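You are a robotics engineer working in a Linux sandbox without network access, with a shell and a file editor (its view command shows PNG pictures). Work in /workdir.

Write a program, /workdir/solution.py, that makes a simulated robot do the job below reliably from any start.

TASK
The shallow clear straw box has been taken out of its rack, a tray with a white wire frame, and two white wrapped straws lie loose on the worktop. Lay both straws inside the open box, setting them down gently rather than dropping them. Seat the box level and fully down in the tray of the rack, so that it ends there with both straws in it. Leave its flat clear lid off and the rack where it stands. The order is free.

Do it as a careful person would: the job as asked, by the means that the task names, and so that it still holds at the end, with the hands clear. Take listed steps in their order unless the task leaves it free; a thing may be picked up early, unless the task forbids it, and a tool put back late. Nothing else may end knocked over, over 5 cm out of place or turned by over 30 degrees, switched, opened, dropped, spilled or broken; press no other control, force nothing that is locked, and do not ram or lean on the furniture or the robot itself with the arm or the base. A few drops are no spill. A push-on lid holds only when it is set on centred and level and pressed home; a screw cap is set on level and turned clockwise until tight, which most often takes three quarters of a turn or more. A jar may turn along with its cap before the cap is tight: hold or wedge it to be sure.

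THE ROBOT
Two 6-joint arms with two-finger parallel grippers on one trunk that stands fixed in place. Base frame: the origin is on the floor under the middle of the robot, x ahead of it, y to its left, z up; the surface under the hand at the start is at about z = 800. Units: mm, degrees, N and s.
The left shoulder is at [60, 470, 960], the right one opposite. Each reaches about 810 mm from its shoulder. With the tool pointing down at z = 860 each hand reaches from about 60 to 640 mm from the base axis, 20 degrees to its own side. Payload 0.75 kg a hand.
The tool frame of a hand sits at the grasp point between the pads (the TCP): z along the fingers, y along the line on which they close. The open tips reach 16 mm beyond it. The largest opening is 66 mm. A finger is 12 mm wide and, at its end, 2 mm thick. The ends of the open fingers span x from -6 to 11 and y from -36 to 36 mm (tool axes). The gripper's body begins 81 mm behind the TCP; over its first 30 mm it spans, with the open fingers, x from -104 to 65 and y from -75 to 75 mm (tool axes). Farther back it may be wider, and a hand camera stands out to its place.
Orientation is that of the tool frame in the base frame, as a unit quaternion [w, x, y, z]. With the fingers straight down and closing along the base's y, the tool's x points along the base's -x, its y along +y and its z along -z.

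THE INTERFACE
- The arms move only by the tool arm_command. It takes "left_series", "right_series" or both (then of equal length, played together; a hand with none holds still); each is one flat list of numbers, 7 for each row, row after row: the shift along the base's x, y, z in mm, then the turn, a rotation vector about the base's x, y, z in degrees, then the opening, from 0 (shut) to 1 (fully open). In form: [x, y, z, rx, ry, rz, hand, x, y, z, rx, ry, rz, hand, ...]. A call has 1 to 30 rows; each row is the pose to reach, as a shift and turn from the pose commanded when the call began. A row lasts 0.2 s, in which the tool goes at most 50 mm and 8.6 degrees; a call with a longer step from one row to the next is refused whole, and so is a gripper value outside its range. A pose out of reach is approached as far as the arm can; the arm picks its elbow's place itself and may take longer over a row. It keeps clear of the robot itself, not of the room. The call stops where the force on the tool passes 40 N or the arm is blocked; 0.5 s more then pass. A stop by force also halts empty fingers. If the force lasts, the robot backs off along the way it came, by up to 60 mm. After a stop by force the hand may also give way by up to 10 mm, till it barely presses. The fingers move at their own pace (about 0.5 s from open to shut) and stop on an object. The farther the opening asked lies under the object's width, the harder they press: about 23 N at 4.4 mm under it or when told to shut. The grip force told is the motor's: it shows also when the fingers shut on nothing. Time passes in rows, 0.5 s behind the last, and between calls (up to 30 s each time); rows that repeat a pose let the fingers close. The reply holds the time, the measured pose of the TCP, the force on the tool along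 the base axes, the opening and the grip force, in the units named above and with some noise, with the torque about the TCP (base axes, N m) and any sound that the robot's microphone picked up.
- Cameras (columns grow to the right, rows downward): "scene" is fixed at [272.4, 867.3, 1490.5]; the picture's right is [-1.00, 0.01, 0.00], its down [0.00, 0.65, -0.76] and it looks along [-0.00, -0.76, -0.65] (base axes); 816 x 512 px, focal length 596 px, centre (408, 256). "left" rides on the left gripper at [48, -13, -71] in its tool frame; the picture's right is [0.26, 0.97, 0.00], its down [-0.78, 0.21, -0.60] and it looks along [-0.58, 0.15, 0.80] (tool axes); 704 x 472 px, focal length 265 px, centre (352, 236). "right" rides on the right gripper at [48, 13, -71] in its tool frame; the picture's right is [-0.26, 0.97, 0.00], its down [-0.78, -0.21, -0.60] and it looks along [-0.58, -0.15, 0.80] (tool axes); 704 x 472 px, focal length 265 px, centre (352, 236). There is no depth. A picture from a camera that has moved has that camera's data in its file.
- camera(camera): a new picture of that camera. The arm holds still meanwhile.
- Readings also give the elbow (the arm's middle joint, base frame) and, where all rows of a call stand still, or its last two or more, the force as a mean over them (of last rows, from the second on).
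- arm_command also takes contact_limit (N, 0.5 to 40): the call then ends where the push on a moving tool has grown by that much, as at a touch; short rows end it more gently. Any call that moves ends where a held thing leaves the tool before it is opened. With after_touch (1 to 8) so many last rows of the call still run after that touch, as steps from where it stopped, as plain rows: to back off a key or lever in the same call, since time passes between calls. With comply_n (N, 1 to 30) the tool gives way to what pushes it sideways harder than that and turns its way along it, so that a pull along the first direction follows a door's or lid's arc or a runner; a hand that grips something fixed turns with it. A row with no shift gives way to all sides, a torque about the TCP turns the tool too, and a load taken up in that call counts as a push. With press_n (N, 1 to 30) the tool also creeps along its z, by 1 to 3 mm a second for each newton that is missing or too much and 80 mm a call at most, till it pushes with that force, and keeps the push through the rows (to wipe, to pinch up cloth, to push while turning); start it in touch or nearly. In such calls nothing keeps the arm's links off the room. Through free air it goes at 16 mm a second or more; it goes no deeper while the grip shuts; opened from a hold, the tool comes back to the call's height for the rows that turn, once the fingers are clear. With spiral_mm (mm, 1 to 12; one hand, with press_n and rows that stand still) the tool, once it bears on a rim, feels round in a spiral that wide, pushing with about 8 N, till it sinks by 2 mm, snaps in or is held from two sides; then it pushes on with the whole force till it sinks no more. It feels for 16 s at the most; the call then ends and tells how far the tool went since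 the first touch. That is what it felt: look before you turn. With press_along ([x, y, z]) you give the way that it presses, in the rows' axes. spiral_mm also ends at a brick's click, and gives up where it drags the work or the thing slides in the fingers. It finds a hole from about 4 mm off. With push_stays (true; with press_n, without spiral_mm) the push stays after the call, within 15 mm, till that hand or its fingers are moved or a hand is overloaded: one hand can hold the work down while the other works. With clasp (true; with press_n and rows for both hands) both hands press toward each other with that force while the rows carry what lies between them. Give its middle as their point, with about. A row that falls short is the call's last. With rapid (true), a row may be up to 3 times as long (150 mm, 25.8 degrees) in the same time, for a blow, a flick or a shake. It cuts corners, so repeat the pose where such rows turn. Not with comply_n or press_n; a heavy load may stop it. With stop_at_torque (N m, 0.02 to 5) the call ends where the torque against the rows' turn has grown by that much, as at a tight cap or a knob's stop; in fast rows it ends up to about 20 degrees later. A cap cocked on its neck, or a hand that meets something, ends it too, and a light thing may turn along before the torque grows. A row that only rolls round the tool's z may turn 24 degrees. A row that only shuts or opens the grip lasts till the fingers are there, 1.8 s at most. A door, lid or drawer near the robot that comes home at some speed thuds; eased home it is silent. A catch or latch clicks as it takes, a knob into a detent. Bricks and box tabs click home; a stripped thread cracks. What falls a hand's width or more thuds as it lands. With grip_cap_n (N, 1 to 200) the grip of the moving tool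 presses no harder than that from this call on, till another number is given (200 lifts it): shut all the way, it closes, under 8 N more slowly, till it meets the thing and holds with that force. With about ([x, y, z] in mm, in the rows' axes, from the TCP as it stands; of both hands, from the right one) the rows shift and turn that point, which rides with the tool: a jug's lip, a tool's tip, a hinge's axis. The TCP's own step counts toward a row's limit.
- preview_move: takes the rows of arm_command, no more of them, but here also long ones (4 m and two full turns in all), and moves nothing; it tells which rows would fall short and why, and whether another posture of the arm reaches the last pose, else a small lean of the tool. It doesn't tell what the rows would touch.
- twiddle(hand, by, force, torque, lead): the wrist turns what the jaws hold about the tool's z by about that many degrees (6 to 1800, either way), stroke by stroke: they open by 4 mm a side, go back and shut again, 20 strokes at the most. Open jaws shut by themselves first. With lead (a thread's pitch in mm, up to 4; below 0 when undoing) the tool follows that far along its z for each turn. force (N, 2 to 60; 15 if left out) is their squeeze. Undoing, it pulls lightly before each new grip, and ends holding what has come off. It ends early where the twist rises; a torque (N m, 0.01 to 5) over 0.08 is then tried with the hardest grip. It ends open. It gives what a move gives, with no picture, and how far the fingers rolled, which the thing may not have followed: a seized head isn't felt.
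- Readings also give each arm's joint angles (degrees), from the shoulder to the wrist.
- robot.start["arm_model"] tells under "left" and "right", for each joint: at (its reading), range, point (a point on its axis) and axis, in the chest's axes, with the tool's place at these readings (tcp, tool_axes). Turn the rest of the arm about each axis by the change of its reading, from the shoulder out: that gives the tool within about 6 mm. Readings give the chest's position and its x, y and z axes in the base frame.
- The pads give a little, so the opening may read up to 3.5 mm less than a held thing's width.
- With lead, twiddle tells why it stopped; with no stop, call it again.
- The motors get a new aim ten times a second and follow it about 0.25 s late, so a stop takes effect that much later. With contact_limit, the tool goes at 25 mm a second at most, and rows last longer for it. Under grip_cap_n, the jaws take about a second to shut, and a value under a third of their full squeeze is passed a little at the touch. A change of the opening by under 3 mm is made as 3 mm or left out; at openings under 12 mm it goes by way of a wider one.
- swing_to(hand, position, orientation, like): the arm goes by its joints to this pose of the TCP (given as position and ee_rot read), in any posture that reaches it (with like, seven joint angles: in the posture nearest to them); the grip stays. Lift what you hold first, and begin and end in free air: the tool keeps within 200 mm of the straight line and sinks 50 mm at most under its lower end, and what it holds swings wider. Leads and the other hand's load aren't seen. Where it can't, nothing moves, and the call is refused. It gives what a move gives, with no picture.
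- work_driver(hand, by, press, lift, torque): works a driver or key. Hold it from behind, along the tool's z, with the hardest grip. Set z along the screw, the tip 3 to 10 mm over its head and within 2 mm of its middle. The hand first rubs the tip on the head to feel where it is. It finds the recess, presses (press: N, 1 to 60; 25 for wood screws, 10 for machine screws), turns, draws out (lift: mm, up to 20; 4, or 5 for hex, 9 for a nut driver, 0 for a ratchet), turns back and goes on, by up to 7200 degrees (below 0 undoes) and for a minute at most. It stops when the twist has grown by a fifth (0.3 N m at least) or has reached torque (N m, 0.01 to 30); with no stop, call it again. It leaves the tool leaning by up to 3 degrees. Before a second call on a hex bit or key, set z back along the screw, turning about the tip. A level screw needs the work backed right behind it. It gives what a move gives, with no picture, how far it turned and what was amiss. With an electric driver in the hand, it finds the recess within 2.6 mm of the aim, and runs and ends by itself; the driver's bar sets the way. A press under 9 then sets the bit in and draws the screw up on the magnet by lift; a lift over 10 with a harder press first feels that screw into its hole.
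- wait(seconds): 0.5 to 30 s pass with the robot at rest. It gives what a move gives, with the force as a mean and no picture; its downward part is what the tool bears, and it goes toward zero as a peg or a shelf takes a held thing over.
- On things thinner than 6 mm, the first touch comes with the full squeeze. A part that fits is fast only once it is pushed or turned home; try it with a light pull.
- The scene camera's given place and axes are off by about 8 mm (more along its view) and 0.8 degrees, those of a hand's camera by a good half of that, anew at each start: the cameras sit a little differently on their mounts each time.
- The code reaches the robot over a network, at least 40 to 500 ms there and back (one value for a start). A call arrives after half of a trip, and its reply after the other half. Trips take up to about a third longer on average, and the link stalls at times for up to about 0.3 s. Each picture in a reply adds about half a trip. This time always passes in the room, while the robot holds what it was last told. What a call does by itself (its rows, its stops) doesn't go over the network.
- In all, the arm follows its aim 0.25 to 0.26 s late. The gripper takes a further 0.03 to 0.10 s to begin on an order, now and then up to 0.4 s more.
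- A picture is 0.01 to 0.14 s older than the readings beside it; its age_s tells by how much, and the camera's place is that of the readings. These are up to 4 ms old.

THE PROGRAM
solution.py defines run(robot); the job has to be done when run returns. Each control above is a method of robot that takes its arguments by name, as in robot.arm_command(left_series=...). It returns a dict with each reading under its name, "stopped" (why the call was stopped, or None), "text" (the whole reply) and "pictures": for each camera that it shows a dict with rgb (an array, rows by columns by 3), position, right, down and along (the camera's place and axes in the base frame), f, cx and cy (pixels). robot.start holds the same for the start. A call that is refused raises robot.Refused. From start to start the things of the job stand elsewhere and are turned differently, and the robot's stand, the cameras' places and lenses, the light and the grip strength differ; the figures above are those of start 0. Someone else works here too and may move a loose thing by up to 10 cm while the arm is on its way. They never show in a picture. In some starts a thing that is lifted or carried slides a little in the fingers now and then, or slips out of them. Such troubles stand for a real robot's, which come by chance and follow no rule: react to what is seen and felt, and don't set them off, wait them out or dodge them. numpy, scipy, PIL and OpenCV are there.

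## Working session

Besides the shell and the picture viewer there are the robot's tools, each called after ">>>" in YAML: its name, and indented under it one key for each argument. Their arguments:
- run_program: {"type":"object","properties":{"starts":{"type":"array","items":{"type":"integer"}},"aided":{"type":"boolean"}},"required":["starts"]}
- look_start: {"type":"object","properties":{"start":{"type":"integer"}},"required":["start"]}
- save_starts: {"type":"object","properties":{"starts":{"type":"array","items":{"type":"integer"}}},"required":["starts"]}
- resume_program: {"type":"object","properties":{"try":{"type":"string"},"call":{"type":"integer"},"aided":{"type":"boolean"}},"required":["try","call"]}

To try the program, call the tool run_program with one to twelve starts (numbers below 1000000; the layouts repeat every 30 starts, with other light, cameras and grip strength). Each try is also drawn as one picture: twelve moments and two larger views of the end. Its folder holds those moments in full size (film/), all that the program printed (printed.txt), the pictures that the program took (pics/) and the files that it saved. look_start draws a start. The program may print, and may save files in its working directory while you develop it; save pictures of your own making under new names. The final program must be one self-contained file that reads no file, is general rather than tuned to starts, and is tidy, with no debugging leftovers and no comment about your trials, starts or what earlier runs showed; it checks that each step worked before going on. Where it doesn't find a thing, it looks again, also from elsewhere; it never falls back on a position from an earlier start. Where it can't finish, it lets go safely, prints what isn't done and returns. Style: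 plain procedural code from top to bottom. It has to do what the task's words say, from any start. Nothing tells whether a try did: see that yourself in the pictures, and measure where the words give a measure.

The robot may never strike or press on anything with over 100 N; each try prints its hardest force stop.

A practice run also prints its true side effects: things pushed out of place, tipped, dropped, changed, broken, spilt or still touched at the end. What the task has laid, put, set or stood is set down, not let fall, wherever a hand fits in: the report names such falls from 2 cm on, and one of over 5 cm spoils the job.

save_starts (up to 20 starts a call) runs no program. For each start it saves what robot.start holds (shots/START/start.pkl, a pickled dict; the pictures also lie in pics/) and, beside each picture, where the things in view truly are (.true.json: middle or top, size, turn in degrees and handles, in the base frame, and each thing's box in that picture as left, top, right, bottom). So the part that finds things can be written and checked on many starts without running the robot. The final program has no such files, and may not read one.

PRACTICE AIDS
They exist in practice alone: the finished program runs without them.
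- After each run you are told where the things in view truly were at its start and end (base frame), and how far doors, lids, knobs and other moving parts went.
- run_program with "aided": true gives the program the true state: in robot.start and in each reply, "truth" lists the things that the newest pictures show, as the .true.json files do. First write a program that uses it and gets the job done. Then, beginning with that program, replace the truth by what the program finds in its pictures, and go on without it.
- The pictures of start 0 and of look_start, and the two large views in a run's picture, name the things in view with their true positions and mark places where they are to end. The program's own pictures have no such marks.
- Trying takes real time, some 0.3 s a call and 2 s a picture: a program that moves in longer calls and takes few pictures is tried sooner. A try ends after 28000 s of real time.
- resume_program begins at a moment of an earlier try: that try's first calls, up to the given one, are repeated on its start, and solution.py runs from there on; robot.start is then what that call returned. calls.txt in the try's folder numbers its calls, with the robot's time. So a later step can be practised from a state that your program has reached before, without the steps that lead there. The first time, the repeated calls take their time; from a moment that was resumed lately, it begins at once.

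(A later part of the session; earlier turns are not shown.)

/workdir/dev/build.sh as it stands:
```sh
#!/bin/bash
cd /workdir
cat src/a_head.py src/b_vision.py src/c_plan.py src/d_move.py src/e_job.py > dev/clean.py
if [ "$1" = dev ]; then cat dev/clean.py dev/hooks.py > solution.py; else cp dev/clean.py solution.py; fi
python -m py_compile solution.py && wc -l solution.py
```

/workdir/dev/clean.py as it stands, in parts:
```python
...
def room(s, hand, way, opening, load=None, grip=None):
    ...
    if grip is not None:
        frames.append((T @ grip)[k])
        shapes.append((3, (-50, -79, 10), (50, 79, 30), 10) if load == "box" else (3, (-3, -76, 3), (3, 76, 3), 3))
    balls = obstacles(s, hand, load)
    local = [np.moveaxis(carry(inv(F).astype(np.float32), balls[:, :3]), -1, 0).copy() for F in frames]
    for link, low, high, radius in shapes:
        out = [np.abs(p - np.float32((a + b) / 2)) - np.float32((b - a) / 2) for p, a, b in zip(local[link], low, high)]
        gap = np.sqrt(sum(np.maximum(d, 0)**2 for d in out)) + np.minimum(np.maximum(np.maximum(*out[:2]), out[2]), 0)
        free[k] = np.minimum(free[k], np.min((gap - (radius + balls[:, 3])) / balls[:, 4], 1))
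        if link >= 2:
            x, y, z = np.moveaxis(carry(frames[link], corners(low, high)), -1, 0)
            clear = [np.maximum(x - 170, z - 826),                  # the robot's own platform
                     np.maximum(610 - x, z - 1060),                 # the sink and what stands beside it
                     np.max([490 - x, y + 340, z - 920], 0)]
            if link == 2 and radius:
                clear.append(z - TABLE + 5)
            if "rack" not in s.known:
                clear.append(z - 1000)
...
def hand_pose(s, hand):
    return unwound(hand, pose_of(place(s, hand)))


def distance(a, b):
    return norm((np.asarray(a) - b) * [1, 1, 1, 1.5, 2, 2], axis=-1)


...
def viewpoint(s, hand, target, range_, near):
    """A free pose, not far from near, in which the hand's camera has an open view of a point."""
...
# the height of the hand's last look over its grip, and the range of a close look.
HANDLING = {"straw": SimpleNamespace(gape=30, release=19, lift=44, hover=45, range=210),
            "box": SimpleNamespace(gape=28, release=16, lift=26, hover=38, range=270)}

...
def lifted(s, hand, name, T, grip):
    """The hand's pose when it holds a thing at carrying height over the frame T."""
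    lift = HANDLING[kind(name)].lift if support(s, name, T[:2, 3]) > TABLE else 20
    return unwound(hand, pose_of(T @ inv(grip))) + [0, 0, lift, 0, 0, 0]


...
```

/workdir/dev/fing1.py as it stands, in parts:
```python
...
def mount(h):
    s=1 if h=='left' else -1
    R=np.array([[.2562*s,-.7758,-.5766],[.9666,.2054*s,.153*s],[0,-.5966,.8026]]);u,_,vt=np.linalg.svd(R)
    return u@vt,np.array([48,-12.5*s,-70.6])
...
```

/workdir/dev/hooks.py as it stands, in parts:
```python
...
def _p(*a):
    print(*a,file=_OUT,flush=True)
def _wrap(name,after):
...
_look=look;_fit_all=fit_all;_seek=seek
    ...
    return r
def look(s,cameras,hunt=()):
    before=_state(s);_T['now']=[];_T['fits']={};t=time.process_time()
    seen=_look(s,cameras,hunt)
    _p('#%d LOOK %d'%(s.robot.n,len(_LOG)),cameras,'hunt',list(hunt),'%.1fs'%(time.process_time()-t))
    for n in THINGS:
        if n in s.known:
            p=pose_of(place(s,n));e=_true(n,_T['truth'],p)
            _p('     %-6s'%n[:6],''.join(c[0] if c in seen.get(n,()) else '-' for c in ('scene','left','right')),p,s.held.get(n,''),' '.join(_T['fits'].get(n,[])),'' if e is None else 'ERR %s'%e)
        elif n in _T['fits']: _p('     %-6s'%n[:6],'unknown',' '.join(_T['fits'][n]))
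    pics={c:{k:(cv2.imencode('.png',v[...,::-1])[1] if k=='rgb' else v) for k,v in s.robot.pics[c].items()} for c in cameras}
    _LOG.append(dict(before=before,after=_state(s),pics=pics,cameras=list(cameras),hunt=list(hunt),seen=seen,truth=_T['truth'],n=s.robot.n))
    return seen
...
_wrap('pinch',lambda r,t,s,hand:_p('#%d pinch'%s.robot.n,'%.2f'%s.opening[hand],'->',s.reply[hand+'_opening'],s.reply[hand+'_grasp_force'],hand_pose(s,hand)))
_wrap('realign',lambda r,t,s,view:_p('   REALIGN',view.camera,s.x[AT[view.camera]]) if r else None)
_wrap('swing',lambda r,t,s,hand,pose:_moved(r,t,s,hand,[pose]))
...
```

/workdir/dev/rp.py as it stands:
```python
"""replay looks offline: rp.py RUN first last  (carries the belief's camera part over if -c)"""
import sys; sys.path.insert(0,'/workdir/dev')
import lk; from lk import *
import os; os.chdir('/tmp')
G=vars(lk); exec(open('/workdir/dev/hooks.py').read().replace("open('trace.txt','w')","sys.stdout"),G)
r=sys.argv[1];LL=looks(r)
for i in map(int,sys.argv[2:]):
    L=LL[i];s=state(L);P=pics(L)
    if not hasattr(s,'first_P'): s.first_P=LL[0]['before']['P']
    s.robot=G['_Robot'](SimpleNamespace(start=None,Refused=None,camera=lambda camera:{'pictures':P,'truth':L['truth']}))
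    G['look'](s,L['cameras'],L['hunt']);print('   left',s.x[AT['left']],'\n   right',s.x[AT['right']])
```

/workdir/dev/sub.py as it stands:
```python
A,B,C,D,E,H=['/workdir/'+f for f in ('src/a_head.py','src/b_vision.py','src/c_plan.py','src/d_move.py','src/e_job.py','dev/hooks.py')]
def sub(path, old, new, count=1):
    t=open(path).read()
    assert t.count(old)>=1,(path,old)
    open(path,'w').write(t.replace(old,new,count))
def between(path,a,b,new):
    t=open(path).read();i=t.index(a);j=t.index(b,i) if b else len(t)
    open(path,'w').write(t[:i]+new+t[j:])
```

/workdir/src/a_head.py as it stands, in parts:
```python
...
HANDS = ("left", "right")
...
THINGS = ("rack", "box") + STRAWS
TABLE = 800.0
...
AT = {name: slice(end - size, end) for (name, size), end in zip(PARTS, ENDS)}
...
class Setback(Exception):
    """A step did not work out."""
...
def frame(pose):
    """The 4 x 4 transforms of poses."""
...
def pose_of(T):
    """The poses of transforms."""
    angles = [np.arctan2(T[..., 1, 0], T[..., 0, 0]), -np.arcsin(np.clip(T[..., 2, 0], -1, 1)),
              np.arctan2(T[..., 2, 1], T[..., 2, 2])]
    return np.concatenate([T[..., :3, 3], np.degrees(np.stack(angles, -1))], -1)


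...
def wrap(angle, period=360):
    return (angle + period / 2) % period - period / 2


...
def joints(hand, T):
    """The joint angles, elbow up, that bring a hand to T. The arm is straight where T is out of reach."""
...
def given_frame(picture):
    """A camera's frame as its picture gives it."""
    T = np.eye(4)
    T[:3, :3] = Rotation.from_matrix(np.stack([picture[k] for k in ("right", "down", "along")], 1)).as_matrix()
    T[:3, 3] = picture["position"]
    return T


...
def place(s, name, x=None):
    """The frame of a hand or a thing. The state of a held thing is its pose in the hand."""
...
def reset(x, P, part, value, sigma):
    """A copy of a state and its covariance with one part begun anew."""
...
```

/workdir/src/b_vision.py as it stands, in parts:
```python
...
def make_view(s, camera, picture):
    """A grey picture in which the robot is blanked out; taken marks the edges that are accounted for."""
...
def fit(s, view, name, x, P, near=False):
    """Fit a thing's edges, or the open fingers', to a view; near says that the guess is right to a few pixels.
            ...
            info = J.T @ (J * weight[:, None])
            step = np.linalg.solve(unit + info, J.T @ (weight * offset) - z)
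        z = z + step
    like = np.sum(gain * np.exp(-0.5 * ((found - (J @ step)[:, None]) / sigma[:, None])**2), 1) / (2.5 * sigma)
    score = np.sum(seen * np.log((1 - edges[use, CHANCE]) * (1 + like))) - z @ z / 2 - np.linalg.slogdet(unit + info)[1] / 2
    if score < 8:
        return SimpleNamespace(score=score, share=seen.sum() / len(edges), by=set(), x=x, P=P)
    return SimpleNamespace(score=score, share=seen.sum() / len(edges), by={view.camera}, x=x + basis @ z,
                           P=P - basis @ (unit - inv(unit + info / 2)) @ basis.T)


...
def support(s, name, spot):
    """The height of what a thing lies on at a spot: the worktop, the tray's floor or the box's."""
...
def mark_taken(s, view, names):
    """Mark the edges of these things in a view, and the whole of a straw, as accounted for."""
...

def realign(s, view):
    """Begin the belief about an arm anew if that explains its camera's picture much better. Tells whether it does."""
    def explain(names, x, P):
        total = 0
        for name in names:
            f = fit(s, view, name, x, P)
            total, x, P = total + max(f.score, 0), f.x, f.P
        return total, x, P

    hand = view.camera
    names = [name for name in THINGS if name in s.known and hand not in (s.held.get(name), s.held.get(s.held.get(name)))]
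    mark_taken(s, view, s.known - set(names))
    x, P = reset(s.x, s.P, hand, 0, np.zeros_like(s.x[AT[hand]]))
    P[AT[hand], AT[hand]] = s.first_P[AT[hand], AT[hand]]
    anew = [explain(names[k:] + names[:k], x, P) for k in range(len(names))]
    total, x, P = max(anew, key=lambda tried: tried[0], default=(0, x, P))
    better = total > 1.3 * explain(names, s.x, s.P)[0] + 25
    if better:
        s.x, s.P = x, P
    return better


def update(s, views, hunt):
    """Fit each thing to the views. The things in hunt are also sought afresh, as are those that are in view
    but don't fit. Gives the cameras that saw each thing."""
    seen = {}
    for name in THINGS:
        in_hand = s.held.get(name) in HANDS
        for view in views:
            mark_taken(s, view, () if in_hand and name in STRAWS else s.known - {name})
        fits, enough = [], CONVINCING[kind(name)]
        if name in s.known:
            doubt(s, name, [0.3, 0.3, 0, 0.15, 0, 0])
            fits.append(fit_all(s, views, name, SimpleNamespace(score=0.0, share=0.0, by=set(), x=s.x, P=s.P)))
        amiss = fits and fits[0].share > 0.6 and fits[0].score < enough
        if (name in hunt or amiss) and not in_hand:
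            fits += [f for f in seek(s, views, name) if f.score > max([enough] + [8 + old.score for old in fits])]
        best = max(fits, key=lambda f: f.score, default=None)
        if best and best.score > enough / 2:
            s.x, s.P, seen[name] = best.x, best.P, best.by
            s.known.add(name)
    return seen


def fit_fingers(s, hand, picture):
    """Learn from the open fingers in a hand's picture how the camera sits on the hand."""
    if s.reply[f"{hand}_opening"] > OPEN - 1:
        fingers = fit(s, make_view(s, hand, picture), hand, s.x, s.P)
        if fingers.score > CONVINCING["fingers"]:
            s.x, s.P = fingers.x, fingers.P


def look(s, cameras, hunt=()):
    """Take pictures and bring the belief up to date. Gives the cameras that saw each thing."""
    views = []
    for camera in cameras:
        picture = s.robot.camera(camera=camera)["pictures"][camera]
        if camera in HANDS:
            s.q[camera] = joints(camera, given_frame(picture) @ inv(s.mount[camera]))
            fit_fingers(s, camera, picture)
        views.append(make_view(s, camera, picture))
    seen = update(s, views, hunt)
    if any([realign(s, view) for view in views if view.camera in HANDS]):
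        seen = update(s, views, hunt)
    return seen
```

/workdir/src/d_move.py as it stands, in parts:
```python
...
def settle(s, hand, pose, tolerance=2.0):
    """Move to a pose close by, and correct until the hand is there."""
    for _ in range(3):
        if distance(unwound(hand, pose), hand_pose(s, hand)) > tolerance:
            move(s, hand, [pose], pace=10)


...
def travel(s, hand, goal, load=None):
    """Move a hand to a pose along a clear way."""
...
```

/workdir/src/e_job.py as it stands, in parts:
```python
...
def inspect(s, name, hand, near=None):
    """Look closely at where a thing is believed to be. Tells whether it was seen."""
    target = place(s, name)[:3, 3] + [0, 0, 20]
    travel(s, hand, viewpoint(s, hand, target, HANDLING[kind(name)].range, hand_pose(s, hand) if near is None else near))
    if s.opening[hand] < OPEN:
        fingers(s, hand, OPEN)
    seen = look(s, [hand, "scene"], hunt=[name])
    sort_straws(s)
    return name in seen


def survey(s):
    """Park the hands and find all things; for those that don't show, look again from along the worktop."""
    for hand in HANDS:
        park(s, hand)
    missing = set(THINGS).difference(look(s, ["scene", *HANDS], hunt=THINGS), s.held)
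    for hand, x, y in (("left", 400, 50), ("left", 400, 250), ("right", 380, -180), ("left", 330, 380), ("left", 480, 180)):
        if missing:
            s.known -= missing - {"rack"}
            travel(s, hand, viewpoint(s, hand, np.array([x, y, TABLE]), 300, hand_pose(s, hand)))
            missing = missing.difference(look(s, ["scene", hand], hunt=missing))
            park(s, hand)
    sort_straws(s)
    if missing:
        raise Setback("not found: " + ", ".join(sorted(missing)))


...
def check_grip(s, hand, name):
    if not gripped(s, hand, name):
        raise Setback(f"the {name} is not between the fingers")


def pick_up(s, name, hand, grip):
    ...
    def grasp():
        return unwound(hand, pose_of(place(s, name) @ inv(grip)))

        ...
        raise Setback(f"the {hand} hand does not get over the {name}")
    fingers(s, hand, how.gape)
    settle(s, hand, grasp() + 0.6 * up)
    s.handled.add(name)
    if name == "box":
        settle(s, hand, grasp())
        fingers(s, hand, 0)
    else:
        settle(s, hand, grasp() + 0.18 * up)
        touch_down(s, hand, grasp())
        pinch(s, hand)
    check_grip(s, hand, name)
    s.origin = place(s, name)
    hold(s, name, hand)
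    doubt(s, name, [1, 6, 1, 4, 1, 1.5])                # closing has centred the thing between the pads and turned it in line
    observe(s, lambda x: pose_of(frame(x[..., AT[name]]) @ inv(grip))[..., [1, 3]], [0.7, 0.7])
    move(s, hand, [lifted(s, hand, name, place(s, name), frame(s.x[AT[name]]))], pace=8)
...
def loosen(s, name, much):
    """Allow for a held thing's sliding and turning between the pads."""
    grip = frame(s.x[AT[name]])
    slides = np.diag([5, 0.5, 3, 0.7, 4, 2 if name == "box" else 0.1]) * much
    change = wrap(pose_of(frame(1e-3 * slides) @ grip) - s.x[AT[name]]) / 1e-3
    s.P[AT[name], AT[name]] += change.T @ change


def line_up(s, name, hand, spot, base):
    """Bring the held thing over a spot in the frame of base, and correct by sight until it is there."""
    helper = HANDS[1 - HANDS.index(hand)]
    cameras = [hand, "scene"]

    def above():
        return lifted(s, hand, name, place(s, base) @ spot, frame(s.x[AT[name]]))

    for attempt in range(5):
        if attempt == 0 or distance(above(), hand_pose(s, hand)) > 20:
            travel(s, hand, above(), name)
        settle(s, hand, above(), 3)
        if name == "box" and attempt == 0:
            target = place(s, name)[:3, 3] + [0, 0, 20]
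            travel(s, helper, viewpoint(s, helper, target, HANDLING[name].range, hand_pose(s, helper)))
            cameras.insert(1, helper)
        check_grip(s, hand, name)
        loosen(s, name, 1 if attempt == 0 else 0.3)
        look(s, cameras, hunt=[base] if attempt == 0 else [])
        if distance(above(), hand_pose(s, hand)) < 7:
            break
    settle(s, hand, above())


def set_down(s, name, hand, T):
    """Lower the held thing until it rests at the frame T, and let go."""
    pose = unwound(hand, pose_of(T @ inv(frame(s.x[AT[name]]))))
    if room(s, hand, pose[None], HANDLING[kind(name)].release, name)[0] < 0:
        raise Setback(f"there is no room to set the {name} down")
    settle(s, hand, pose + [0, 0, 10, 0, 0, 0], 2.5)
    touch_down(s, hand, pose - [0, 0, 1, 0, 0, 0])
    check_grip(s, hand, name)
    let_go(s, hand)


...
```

```bash
cd /workdir && cp -r src src_v3 && cat > /tmp/ed1.py <<'EOF'
import sys; sys.path.insert(0,'/workdir/dev')
from sub import *
between(B,'def realign(','def update(','''def register(s, view, names):
    """Fit a hand's picture to things that the scene camera has just seen, beginning with each in turn.
    The belief about the arm is begun anew if that explains the picture much better."""
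    def explain(first_x, first_P):
        best = 20, first_x, first_P
        for k in range(len(names)):
            total, x, P = 0, first_x, first_P
            for name in names[k:] + names[:k]:
                f = fit(s, view, name, x, P)
                if not f.by and total == 0:
                    break
                total, x, P = total + max(f.score, 0), f.x, f.P
            best = max(best, (total, x, P), key=lambda tried: tried[0])
        return best

    hand = view.camera
    names = [name for name in names if s.held.get(s.held.get(name), s.held.get(name)) not in HANDS]
    mark_taken(s, view, s.known - set(names))
    x, P = reset(s.x, s.P, hand, 0, np.zeros_like(s.x[AT[hand]]))
    P[AT[hand], AT[hand]] = s.first_P[AT[hand], AT[hand]]
    kept, anew = explain(s.x, s.P), explain(x, P)
    _, s.x, s.P = anew if anew[0] > 1.3 * kept[0] + 25 else kept


''')
between(B,'def look(',None,'''def look(s, hands, hunt=()):
    """Take pictures with the scene camera and those of these hands, and bring the belief up to date.
    Gives the cameras that saw each thing."""
    views = []
    for camera in ("scene", *hands):
        picture = s.robot.camera(camera=camera)["pictures"][camera]
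        if camera in HANDS:
            s.q[camera] = joints(camera, given_frame(picture) @ inv(s.mount[camera]))
            fit_fingers(s, camera, picture)
        views.append(make_view(s, camera, picture))
    seen = update(s, views[:1], hunt)
    for view in views[1:]:
        register(s, view, list(seen))
    return update(s, views, hunt)


''')
sub(B,'info / 2)) @ basis.T)','info / 3)) @ basis.T)')
sub(E,'look(s, [hand, "scene"], hunt=[name])','look(s, [hand], hunt=[name])',5)
sub(E,'look(s, ["scene", *HANDS], hunt=THINGS)','look(s, HANDS, hunt=THINGS)')
sub(E,'look(s, ["scene", hand], hunt=missing)','look(s, [hand], hunt=missing)')
sub(C,'''        free[k] = np.minimum(free[k], np.min((gap - (radius + balls[:, 3])) / balls[:, 4], 1))
''','''        ample = np.maximum(balls[:, 4], 13 if link == 3 else 0)
        free[k] = np.minimum(free[k], np.min((gap - (radius + balls[:, 3])) / ample, 1))
''')
sub(C,'release=19, lift=44','release=19, lift=46')
sub(C,'release=16, lift=26','release=16, lift=34')
sub(C,'''if support(s, name, T[:2, 3]) > TABLE else 20''','''if name == "box" or support(s, name, T[:2, 3]) > TABLE else 20''')
sub(E,'grasp() + 0.18 * up','grasp() + 0.25 * up')
between(E,'def line_up(','def set_down(','''def line_up(s, name, hand, spot, base):
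    """Bring the held thing over a spot in the frame of base, and correct by sight until it is there.
    The other hand lends its camera."""
    helper = HANDS[1 - HANDS.index(hand)]

    def above():
        return lifted(s, hand, name, place(s, base) @ spot, frame(s.x[AT[name]]))

    seen = ()
    for attempt in range(6):
        if attempt == 0 or distance(above(), hand_pose(s, hand)) > 20:
            travel(s, hand, above(), name)
        settle(s, hand, above(), 3)
        check_grip(s, hand, name)
        if base not in seen or name not in seen:
            target = place(s, name)[:3, 3] + [0, 0, 20 * (name == "box")]
            travel(s, helper, viewpoint(s, helper, target, HANDLING["box"].range, hand_pose(s, helper)))
        loosen(s, name, 0.3 if name in seen else 1)
        seen = look(s, [hand, helper], hunt=[] if base in seen else [base])
        if base in seen and (name in seen or attempt > 1) and distance(above(), hand_pose(s, hand)) < 7:
            return settle(s, hand, above())
    raise Setback(f"the {name} does not get over its place")


''')
# hooks
sub(H,'''def look(s,cameras,hunt=()):
    before''','''def look(s,hands,hunt=()):
    cameras=['scene',*hands]
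    before''')
sub(H,'seen=_look(s,cameras,hunt)','seen=_look(s,hands,hunt)')
sub(H,'''_wrap('realign',lambda r,t,s,view:_p('   REALIGN',view.camera,s.x[AT[view.camera]]) if r else None)''','''_register=register
def register(s,view,names):
    h=view.camera;a=pose_of(place(s,h));v=np.trace(s.P[AT[h],AT[h]]);_register(s,view,names);d=wrap(pose_of(place(s,h))-a)
    for k in _T['fits'].values():
        if k[-1]!='|': k.append('|')
    if norm(d[:3])>3 or norm(d[3:])>1.5 or np.trace(s.P[AT[h],AT[h]])>v+.01: _p('   register',h,d,'ANEW' if np.trace(s.P[AT[h],AT[h]])>v+.01 else '')''')
sub('/workdir/dev/rp.py',"G['look'](s,L['cameras'],L['hunt'])","G['look'](s,[c for c in L['cameras'] if c!='scene'],L['hunt'])")
EOF
python /tmp/ed1.py && export OMP_NUM_THREADS=1 OPENBLAS_NUM_THREADS=1 && (for r in 24s7 24s19 24s22; do python dev/rp.py $r 0 | cut -c1-220; done > /tmp/a.txt & for r in 24s0 24s2 24s3; do python dev/rp.py $r 0 | cut -c1-220; done > /tmp/b.txt; wait); cat /tmp/a.txt /tmp/b.txt
```

```text
   register left [-4.  -5.3 -1.3 -1.   0.7 -2.5] 
   register right [ -2.9 -15.7  -1.7   1.1   6.   -5.6] 
#3 LOOK 0 ['scene', 'left', 'right'] hunt ['rack', 'box', 'first straw', 'second straw'] 14.2s
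     rack   slr [ 353.8 -120.6  799.7   90.7    0.1    0.5]  181 180 68 | t333/1.0 317 317 317 316 67 64 321 321 103 ERR [-7.1 -6.6 -0.3 -0.3  0. ]
     box    slr [392.4  33.2 798.7  89.8  -0.2   0.6]  60 57 39 | t73/1.0 62 101 8 125 122 4 -6 -6 -13 ERR [-7.4 -6.9 -1.3 -0.2  0. ]
     first  sl- [310.6 292.6 799.8  13.4  -0.    0. ]  39 39 39 | t101/1.0 88 88 69 88 88 88 ERR [-6.4 -6.4 -0.2  0.4  0. ]
     second sl- [427.5 139.2 799.8  89.7  -0.   -0.3]  15 15 13 | 59 59 50 58 60 59 16 15 ERR [-6.6 -6.8 -0.2 -0.3  0. ]
   left [ 0.5  0.1  0.2 -1.5  2.4  1.4  3.8 -5.1  0.5  0.1 -0.2 -0.2 -0.   0.  -0. ] 
   right [ 2.2  0.2 -0.2 -8.1  0.2  1.2 -4.4  5.5  1.1  0.2  0.   0.3 -0.   0.  -0.1]
   register left [ 0.5  0.1 -0.3 -1.8  0.4 -0.6] 
   register right [ 2.6  1.3  5.   0.3 -3.4 -0.4] 
#3 LOOK 0 ['scene', 'left', 'right'] hunt ['rack', 'box', 'first straw', 'second straw'] 14.2s
     rack   slr [ 310.1 -220.   800.2  153.4   -0.3    0.2]  190 190 64 | t352/1.0 335 334 181 -51 336 336 336 ERR [ 0.1 -2.   0.2  0.4  0. ]
     box    slr [322.    5.2 799.4  87.6  -0.2  -0.8]  59 27 25 | 117 49 32 0 -1 12 1 ERR [-2.3 -1.9 -0.7  0.6  0. ]
     first  sl- [336.3 335.6 800.  160.4  -0.    0.1]  38 38 37 | t99/1.0 86 86 49 86 86 86 ERR [ 0.3 -1.4  0.   0.4  0. ]
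     second slr [449.3 150.2 800.3 111.1  -0.1  -0.1]  37 36 36 | t103/1.0 87 87 87 75 93 93 50 88 43 ERR [ 0.2 -1.8  0.3  0.1  0. ]
   left [-0.5  0.3 -0.1 -0.6  1.3  1.1  7.   2.8  1.1 -0.   0.3 -0.  -0.   0.  -0.1] 
   right [-1.1  0.1 -0.5  2.4 -1.8 -1.6 -6.  -5.2  0.6 -0.1  0.1  0.4  0.  -0.  -0. ]
   register left [-3.5 -2.5  2.1  2.9 -1.3 -2.3] 
   register right [ 5.5 -8.1  0.  -1.9  1.6 -2. ] 
#3 LOOK 0 ['scene', 'left', 'right'] hunt ['rack', 'box', 'first straw', 'second straw'] 13.7s
     rack   slr [ 316.5 -144.8  800.6  -91.1   -0.5    0.2]  125 62 42 | t277/1.0 251 251 110 -8 -6 0 260 260 257 ERR [5.5 2.2 0.6 0.9 0. ]
     box    slr [450.4  45.8 799.2  77.4  -0.7  -0.2]  119 119 119 | t248/1.0 232 232 232 230 229 67 228 44 -1 ERR [ 3.3  4.6 -0.8  0.4  0. ]
     first  slr [392.4 154.9 800.   90.4   0.   -0.3]  40 40 40 | t119/1.0 106 106 106 106 106 106 31 26 24 ERR [2.4 4.9 0.  0.4 0. ]
     second slr [417.  233.2 800.2 130.3  -0.   -0.2]  31 31 31 | t111/1.0 99 99 98 99 99 99 45 99 ERR [2.  5.2 0.2 0.3 0. ]
   left [ 1.2  0.1 -0.  -2.2  0.2 -1.4 -4.6  2.4  0.5 -0.3 -0.1  0.3  0.  -0.  -0. ] 
   right [ 1.6  0.2 -0.2 -3.1 -0.7  3.2  2.  -2.1  0.8  0.2 -0.2  0.1 -0.   0.  -0. ]
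   register left [ 3.9  0.4  2.2  0.8 -2.6  1.8] 
#3 LOOK 0 ['scene', 'left', 'right'] hunt ['rack', 'box', 'first straw', 'second straw'] 12.5s
     rack   slr [ 442.9  -75.2  800.4 -100.2    0.1    0.1]  156 156 156 | t379/1.0 367 367 367 367 360 88 362 360 358 ERR [-0.1 -0.2  0.4 -0.2  0. ]
     box    slr [451.  150.3 799.7   1.8   0.5   0.2]  108 108 108 | t184/1.0 170 169 169 170 170 71 ERR [ 1.2 -0.7 -0.3 -1.2  0. ]
     first  slr [273.  240.2 800.1 121.7  -0.   -0.1]  40 40 40 | t118/1.0 105 105 105 105 105 105 ERR [ 2.   0.2  0.1 -0.3  0. ]
     second sl- [441.7 385.9 799.9  11.3  -0.    0.1]  39 39 39 | t99/1.0 86 86 86 86 86 86 ERR [ 2.7 -1.1 -0.1  0.3  0. ]
   left [ 0.4 -0.4 -0.  -0.5 -2.7 -0.2 -5.1  2.2 -1.5  0.  -0.  -0.1  0.  -0.   0. ] 
   right [-0.1  0.1  0.1  0.3  0.1  0.6  1.1  0.1 -0.   0.  -0.1 -0.2 -0.   0.   0. ]
   register left [ 1.   0.8  0.5 -2.2  0.1 -0. ] 
   register right [ 0.  -5.7 -2.3 -4.7  1.6 -0.3] 
#3 LOOK 0 ['scene', 'left', 'right'] hunt ['rack', 'box', 'first straw', 'second straw'] 12.2s
     rack   slr [ 338.3 -213.4  800.3 -172.6   -0.1   -0.2]  163 162 88 | t391/1.0 372 372 372 -24 -11 -18 376 376 376 ERR [-2.7 -1.5  0.3 -0.6  0. ]
     box    slr [398.2  38.8 799.6  89.5  -0.1  -0.5]  98 98 48 | t222/0.9 207 206 206 206 205 37 210 21 69 ERR [-2.  -1.2 -0.4 -0.5  0. ]
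     first  sl- [340.4 315.1 800.  152.6  -0.1  -0.1]  41 32 31 | t103/1.0 91 90 73 91 91 91 ERR [-1.6 -0.9  0.  -0.4  0. ]
     second sl- [288.  149.5 800.  100.5  -0.    0. ]  31 31 30 | t70/0.6 59 59 59 59 59 58 35 29 ERR [-2.  -0.5  0.  -0.5  0. ]
   left [-0.2  0.2 -0.1 -0.3  0.3  2.   1.9  3.4  0.4 -0.1  0.1  0.1 -0.  -0.  -0. ] 
   right [ 0.6 -0.1  0.1 -2.1 -0.   5.1 -0.4 -0.4 -0.3 -0.  -0.1 -0.1 -0.  -0.  -0. ]
   register left [-2.   3.4 -5.8 -0.6  1.6  1.8] 
   register right [ 1.8  2.8  4.  -2.6 -4.9  2.6] 
#3 LOOK 0 ['scene', 'left', 'right'] hunt ['rack', 'box', 'first straw', 'second straw'] 13.0s
     rack   slr [ 402.3 -126.8  800.4 -103.4   -0.1    0.1]  105 105 58 | t390/1.0 371 371 173 369 95 87 374 374 374 ERR [2.3 7.2 0.4 0.6 0. ]
     box    slr [399.9  48.2 799.3  89.8  -0.4   0.1]  103 102 44 | t220/1.0 206 205 205 209 208 208 51 7 18 ERR [-0.1  8.1 -0.7 -0.2  0. ]
     first  sl- [419.8 167.8 800.4  71.3  -0.    0.2]  38 38 38 | t102/1.0 90 90 89 90 90 89 8 17 9 ERR [-0.2  7.8  0.4  0.3  0. ]
     second sl- [331.6 279.7 800.1 119.7  -0.1   0.4]  36 36 36 | t97/1.0 84 84 84 84 84 84 ERR [-0.3  7.7  0.1 -0.3  0. ]
   left [-1.2 -0.5  0.5  2.5 -0.1 -0.6  0.5  3.5 -2.5 -0.4  0.1 -0.5  0.  -0.  -0. ] 
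   right [-2.4 -0.2  0.3  5.4 -1.9 -0.1 -3.4 -9.5 -0.8 -0.3 -0.  -0.4  0.  -0.   0. ]
```

```bash
cd /workdir && dev/build.sh dev
```

```text
1282 solution.py
```

>>> run_program:
  starts: [0,2,3,7,19,22]
  aided: true

```text
start 0: the program ran to its end; ended at 507 s after 215 calls; force stops 0; side effects: straw broken; picture: runs/030_start0/film.png
truly, at the start (base frame, mm): wrapped straw middle [271.0, 240.0, 803.0], turned -58.0 degrees; clear straw box middle [450.0, 151.0, 820.0], turned -177.0 degrees; wrapped straw middle [439.0, 387.0, 803.0], turned -169.0 degrees; cup rack top [443.0, -75.0, 804.0], turned -100.0 degrees; cup rack middle [464.0, -79.0, 904.0], turned -100.0 degrees; bottle cap middle [616.0, 491.0, 917.0], turned -30.0 degrees; bottle cap middle [671.0, 449.0, 954.0], turned -20.0 degrees
truly, at the end (base frame, mm): wrapped straw middle [447.0, -63.0, 811.0], turned -121.0 degrees; clear straw box middle [442.0, -79.0, 824.0], turned 81.0 degrees; wrapped straw middle [443.0, -92.0, 811.0], turned 61.0 degrees; cup rack top [443.0, -75.0, 804.0], turned -100.0 degrees; straw box lid middle [330.0, -500.0, 802.0], turned -90.0 degrees; bottle cap middle [616.0, 491.0, 917.0], turned -30.0 degrees
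truly, parts that move: left sink cupboard door turns from 0 (shut) to 108 (open) degrees: 0 at the start, 0 to 0 on the way, 0 at the end; turntable tray turns from 0 (shut) to 360 (open) degrees: -0 at the start, -0 to -0 on the way, -0 at the end
Setback: there is no way to take the box where it belongs
Setback: there is no way to take the box where it belongs
Setback: there is no way to take the second straw where it belongs
Setback: there is no way to take the second straw where it belongs
Setback: there is no way to take the second straw where it belongs
Setback: there is no way to take the second straw where it belongs
Setback: there is no way to take the second straw where it belongs
Setback: there is no way to take the second straw where it belongs
Setback: there is no way to take the second straw where it belongs
Not done: second straw, box

start 2: the program ran to its end; ended at 508 s after 190 calls; force stops 0; side effects: none; picture: runs/030_start2/film.png
truly, at the start (base frame, mm): wrapped straw middle [290.0, 150.0, 803.0], turned 101.0 degrees; clear straw box middle [400.0, 40.0, 820.0], turned -90.0 degrees; wrapped straw middle [342.0, 316.0, 803.0], turned -27.0 degrees; cup rack top [341.0, -212.0, 804.0], turned -172.0 degrees; cup rack middle [344.0, -234.0, 904.0], turned -172.0 degrees; bottle cap middle [616.0, 441.0, 917.0], turned -30.0 degrees; bottle cap middle [671.0, 399.0, 954.0], turned -20.0 degrees
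truly, at the end (base frame, mm): wrapped straw middle [324.0, -217.0, 811.0], turned 28.0 degrees; clear straw box middle [338.0, -215.0, 824.0], turned -172.0 degrees; wrapped straw middle [352.0, -213.0, 811.0], turned -153.0 degrees; cup rack top [341.0, -212.0, 804.0], turned -172.0 degrees; cup rack middle [344.0, -234.0, 904.0], turned -172.0 degrees; straw box lid middle [330.0, -550.0, 802.0], turned -90.0 degrees; bottle cap middle [616.0, 441.0, 917.0], turned -30.0 degrees; glove box middle [450.0, 650.0, 821.0], turned -90.0 degrees; sesame oil bottle middle [616.0, 441.0, 870.0], turned -30.0 degrees
truly, parts that move: top left unit drawer slides from 0 (shut) to 273 (open) mm: 0 at the start, 0 to 0 on the way, 0 at the end; turntable tray turns from 0 (shut) to 360 (open) degrees: -0 at the start, -0 to -0 on the way, -0 at the end; left sink cupboard door turns from 0 (shut) to 108 (open) degrees: 0 at the start, 0 to 0 on the way, 0 at the end; right sink cupboard door turns from 0 (shut) to 108 (open) degrees: 0 at the start, 0 to 0 on the way, 0 at the end
Setback: there is no way to take the box where it belongs
Setback: there is no way to take the box where it belongs
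Setback: there is no way to take the box where it belongs
Setback: there is no way to take the box where it belongs
Setback: there is no way to take the box where it belongs
Setback: there is no way to take the box where it belongs
Setback: there is no way to take the box where it belongs
Setback: there is no way to take the box where it belongs
Setback: there is no way to take the box where it belongs
Setback: there is no way to take the box where it belongs
Not done: box

start 3: the program ran to its end; ended at 479 s after 260 calls; force stops 0; side effects: none; picture: runs/030_start3/film.png
truly, at the start (base frame, mm): wrapped straw middle [420.0, 160.0, 803.0], turned 71.0 degrees; clear straw box middle [400.0, 40.0, 820.0], turned -90.0 degrees; wrapped straw middle [332.0, 272.0, 803.0], turned 120.0 degrees; cup rack top [400.0, -134.0, 804.0], turned -104.0 degrees; cup rack middle [421.0, -139.0, 904.0], turned -104.0 degrees; bottle cap middle [616.0, 441.0, 917.0], turned -30.0 degrees; bottle cap middle [671.0, 399.0, 954.0], turned -20.0 degrees; sesame oil bottle middle [616.0, 441.0, 870.0], turned -30.0 degrees; bottle cap middle [663.0, 456.0, 930.0], turned -50.0 degrees; vinegar bottle middle [671.0, 399.0, 880.0], turned -20.0 degrees; bottle cap middle [731.0, 413.0, 981.0], turned 2.0 degrees; chilli oil bottle middle [663.0, 456.0, 877.0], turned -50.0 degrees; bottle cap middle [711.0, 481.0, 1035.0], turned -10.0 degrees; oyster sauce bottle middle [731.0, 413.0, 897.0], turned 2.0 degrees; soy sauce bottle middle [711.0, 481.0, 930.0], turned -10.0 degrees; turntable tray middle [691.0, 478.0, 820.0], turned to -0.0 degrees (shut 0.0, open 360.0)
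truly, at the end (base frame, mm): wrapped straw middle [402.0, -122.0, 811.0], turned 56.0 degrees; clear straw box middle [400.0, -137.0, 824.0], turned -105.0 degrees; wrapped straw middle [400.0, -152.0, 811.0], turned 56.0 degrees; cup rack top [400.0, -134.0, 804.0], turned -104.0 degrees; straw box lid middle [330.0, -550.0, 802.0], turned -90.0 degrees; cup rack middle [421.0, -139.0, 904.0], turned -104.0 degrees; bottle cap middle [616.0, 441.0, 917.0], turned -30.0 degrees; glove box middle [450.0, 650.0, 821.0], turned -90.0 degrees
truly, parts that move: turntable tray turns from 0 (shut) to 360 (open) degrees: -0 at the start, -0 to -0 on the way, -0 at the end; left sink cupboard door turns from 0 (shut) to 108 (open) degrees: 0 at the start, 0 to 0 on the way, 0 at the end
Setback: the left arm was stopped: stopped in row 1 (left hand): the held thing left the tool; the commanded pose is now the measured one
Both straws lie in the box, and the box is seated.

start 7: the program ran to its end; ended at 393 s after 178 calls; force stops 0; side effects: none; picture: runs/030_start7/film.png
truly, at the start (base frame, mm): wrapped straw middle [434.0, 146.0, 803.0], turned 90.0 degrees; clear straw box middle [400.0, 40.0, 820.0], turned -90.0 degrees; wrapped straw middle [317.0, 299.0, 803.0], turned -167.0 degrees; cup rack top [361.0, -114.0, 804.0], turned 91.0 degrees; cup rack middle [339.0, -114.0, 904.0], turned 91.0 degrees
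truly, at the end (base frame, mm): wrapped straw middle [407.0, 25.0, 807.0], turned 76.0 degrees; clear straw box middle [408.0, 36.0, 820.0], turned -86.0 degrees; wrapped straw middle [406.0, 50.0, 807.0], turned -103.0 degrees; cup rack top [361.0, -114.0, 804.0], turned 91.0 degrees; straw box lid middle [330.0, -550.0, 802.0], turned -90.0 degrees; cup rack middle [339.0, -114.0, 904.0], turned 91.0 degrees; bottle cap middle [616.0, 441.0, 917.0], turned -30.0 degrees; glove box middle [450.0, 650.0, 821.0], turned -90.0 degrees; sesame oil bottle middle [616.0, 441.0, 870.0], turned -30.0 degrees
truly, parts that move: top left unit drawer slides from 0 (shut) to 273 (open) mm: 0 at the start, 0 to 0 on the way, 0 at the end; turntable tray turns from 0 (shut) to 360 (open) degrees: -0 at the start, -0 to -0 on the way, -0 at the end; left sink cupboard door turns from 0 (shut) to 108 (open) degrees: 0 at the start, 0 to 0 on the way, 0 at the end
Setback: the left arm was stopped: stopped in row 8 (left hand): the held thing left the tool; the commanded pose is now the measured one
Setback: the left arm was stopped: stopped in row 6 (left hand): the held thing left the tool; the commanded pose is now the measured one
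Setback: there is no way to take the first straw where it belongs
Setback: there is no way to take the first straw where it belongs
Setback: there is no way to take the first straw where it belongs
Setback: there is no way to take the first straw where it belongs
Setback: there is no way to take the first straw where it belongs
Setback: there is no way to take the first straw where it belongs
Setback: there is no way to take the first straw where it belongs
Setback: there is no way to take the first straw where it belongs
Setback: there is no way to take the first straw where it belongs
Not done: box

start 19: the program ran to its end; ended at 357 s after 162 calls; force stops 0; side effects: none; picture: runs/030_start19/film.png
truly, at the start (base frame, mm): wrapped straw middle [449.0, 152.0, 803.0], turned -69.0 degrees; clear straw box middle [324.0, 7.0, 820.0], turned 87.0 degrees; wrapped straw middle [336.0, 337.0, 803.0], turned 160.0 degrees; cup rack top [310.0, -218.0, 804.0], turned 153.0 degrees; cup rack middle [300.0, -238.0, 904.0], turned 153.0 degrees; bottle cap middle [616.0, 441.0, 917.0], turned -30.0 degrees; bottle cap middle [671.0, 399.0, 954.0], turned -20.0 degrees
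truly, at the end (base frame, mm): wrapped straw middle [288.0, -211.0, 811.0], turned -7.0 degrees; clear straw box middle [305.0, -216.0, 824.0], turned -26.0 degrees; wrapped straw middle [318.0, -221.0, 811.0], turned -6.0 degrees; cup rack top [310.0, -218.0, 804.0], turned 153.0 degrees; cup rack middle [300.0, -238.0, 904.0], turned 153.0 degrees; straw box lid middle [330.0, -550.0, 802.0], turned -90.0 degrees; bottle cap middle [616.0, 441.0, 917.0], turned -30.0 degrees; glove box middle [450.0, 650.0, 821.0], turned -90.0 degrees; sesame oil bottle middle [616.0, 441.0, 870.0], turned -30.0 degrees
truly, parts that move: turntable tray turns from 0 (shut) to 360 (open) degrees: -0 at the start, -0 to -0 on the way, -0 at the end; left sink cupboard door turns from 0 (shut) to 108 (open) degrees: 0 at the start, 0 to 0 on the way, 0 at the end; top left unit drawer slides from 0 (shut) to 273 (open) mm: 0 at the start, 0 to 0 on the way, 0 at the end; right sink cupboard door turns from 0 (shut) to 108 (open) degrees: 0 at the start, 0 to 0 on the way, 0 at the end
Setback: the second straw is no longer where it was
Both straws lie in the box, and the box is seated.

start 22: the program ran to its end; ended at 614 s after 277 calls; force stops 0; side effects: none; picture: runs/030_start22/film.png
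truly, at the start (base frame, mm): wrapped straw middle [390.0, 150.0, 803.0], turned -90.0 degrees; clear straw box middle [447.0, 41.0, 820.0], turned 77.0 degrees; wrapped straw middle [415.0, 228.0, 803.0], turned 130.0 degrees; cup rack top [311.0, -147.0, 804.0], turned -92.0 degrees; cup rack middle [333.0, -148.0, 904.0], turned -92.0 degrees; bottle cap middle [616.0, 441.0, 917.0], turned -30.0 degrees; bottle cap middle [671.0, 399.0, 954.0], turned -20.0 degrees
truly, at the end (base frame, mm): wrapped straw middle [311.0, -139.0, 811.0], turned -70.0 degrees; clear straw box middle [311.0, -154.0, 824.0], turned 89.0 degrees; wrapped straw middle [312.0, -168.0, 811.0], turned 110.0 degrees; cup rack top [311.0, -147.0, 804.0], turned -92.0 degrees; straw box lid middle [330.0, -550.0, 802.0], turned -90.0 degrees; cup rack middle [333.0, -148.0, 904.0], turned -92.0 degrees; bottle cap middle [616.0, 441.0, 917.0], turned -30.0 degrees; glove box middle [450.0, 650.0, 821.0], turned -90.0 degrees; sesame oil bottle middle [616.0, 441.0, 870.0], turned -30.0 degrees
truly, parts that move: left sink cupboard door turns from 0 (shut) to 108 (open) degrees: 0 at the start, 0 to 0 on the way, 0 at the end; turntable tray turns from 0 (shut) to 360 (open) degrees: -0 at the start, -0 to -0 on the way, -0 at the end; top left unit drawer slides from 0 (shut) to 273 (open) mm: 0 at the start, 0 to 0 on the way, 0 at the end; right sink cupboard door turns from 0 (shut) to 108 (open) degrees: 0 at the start, 0 to 0 on the way, 0 at the end
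Setback: the second straw is no longer where it was
Setback: the box is no longer where it was
Setback: the box is no longer where it was
Setback: the box is no longer where it was
Setback: not found: box
Setback: there is no way to take the box where it belongs
Setback: there is no way to take the box where it belongs
Setback: there is no way to take the box where it belongs
Setback: there is no way to take the box where it belongs
Not done: box
```

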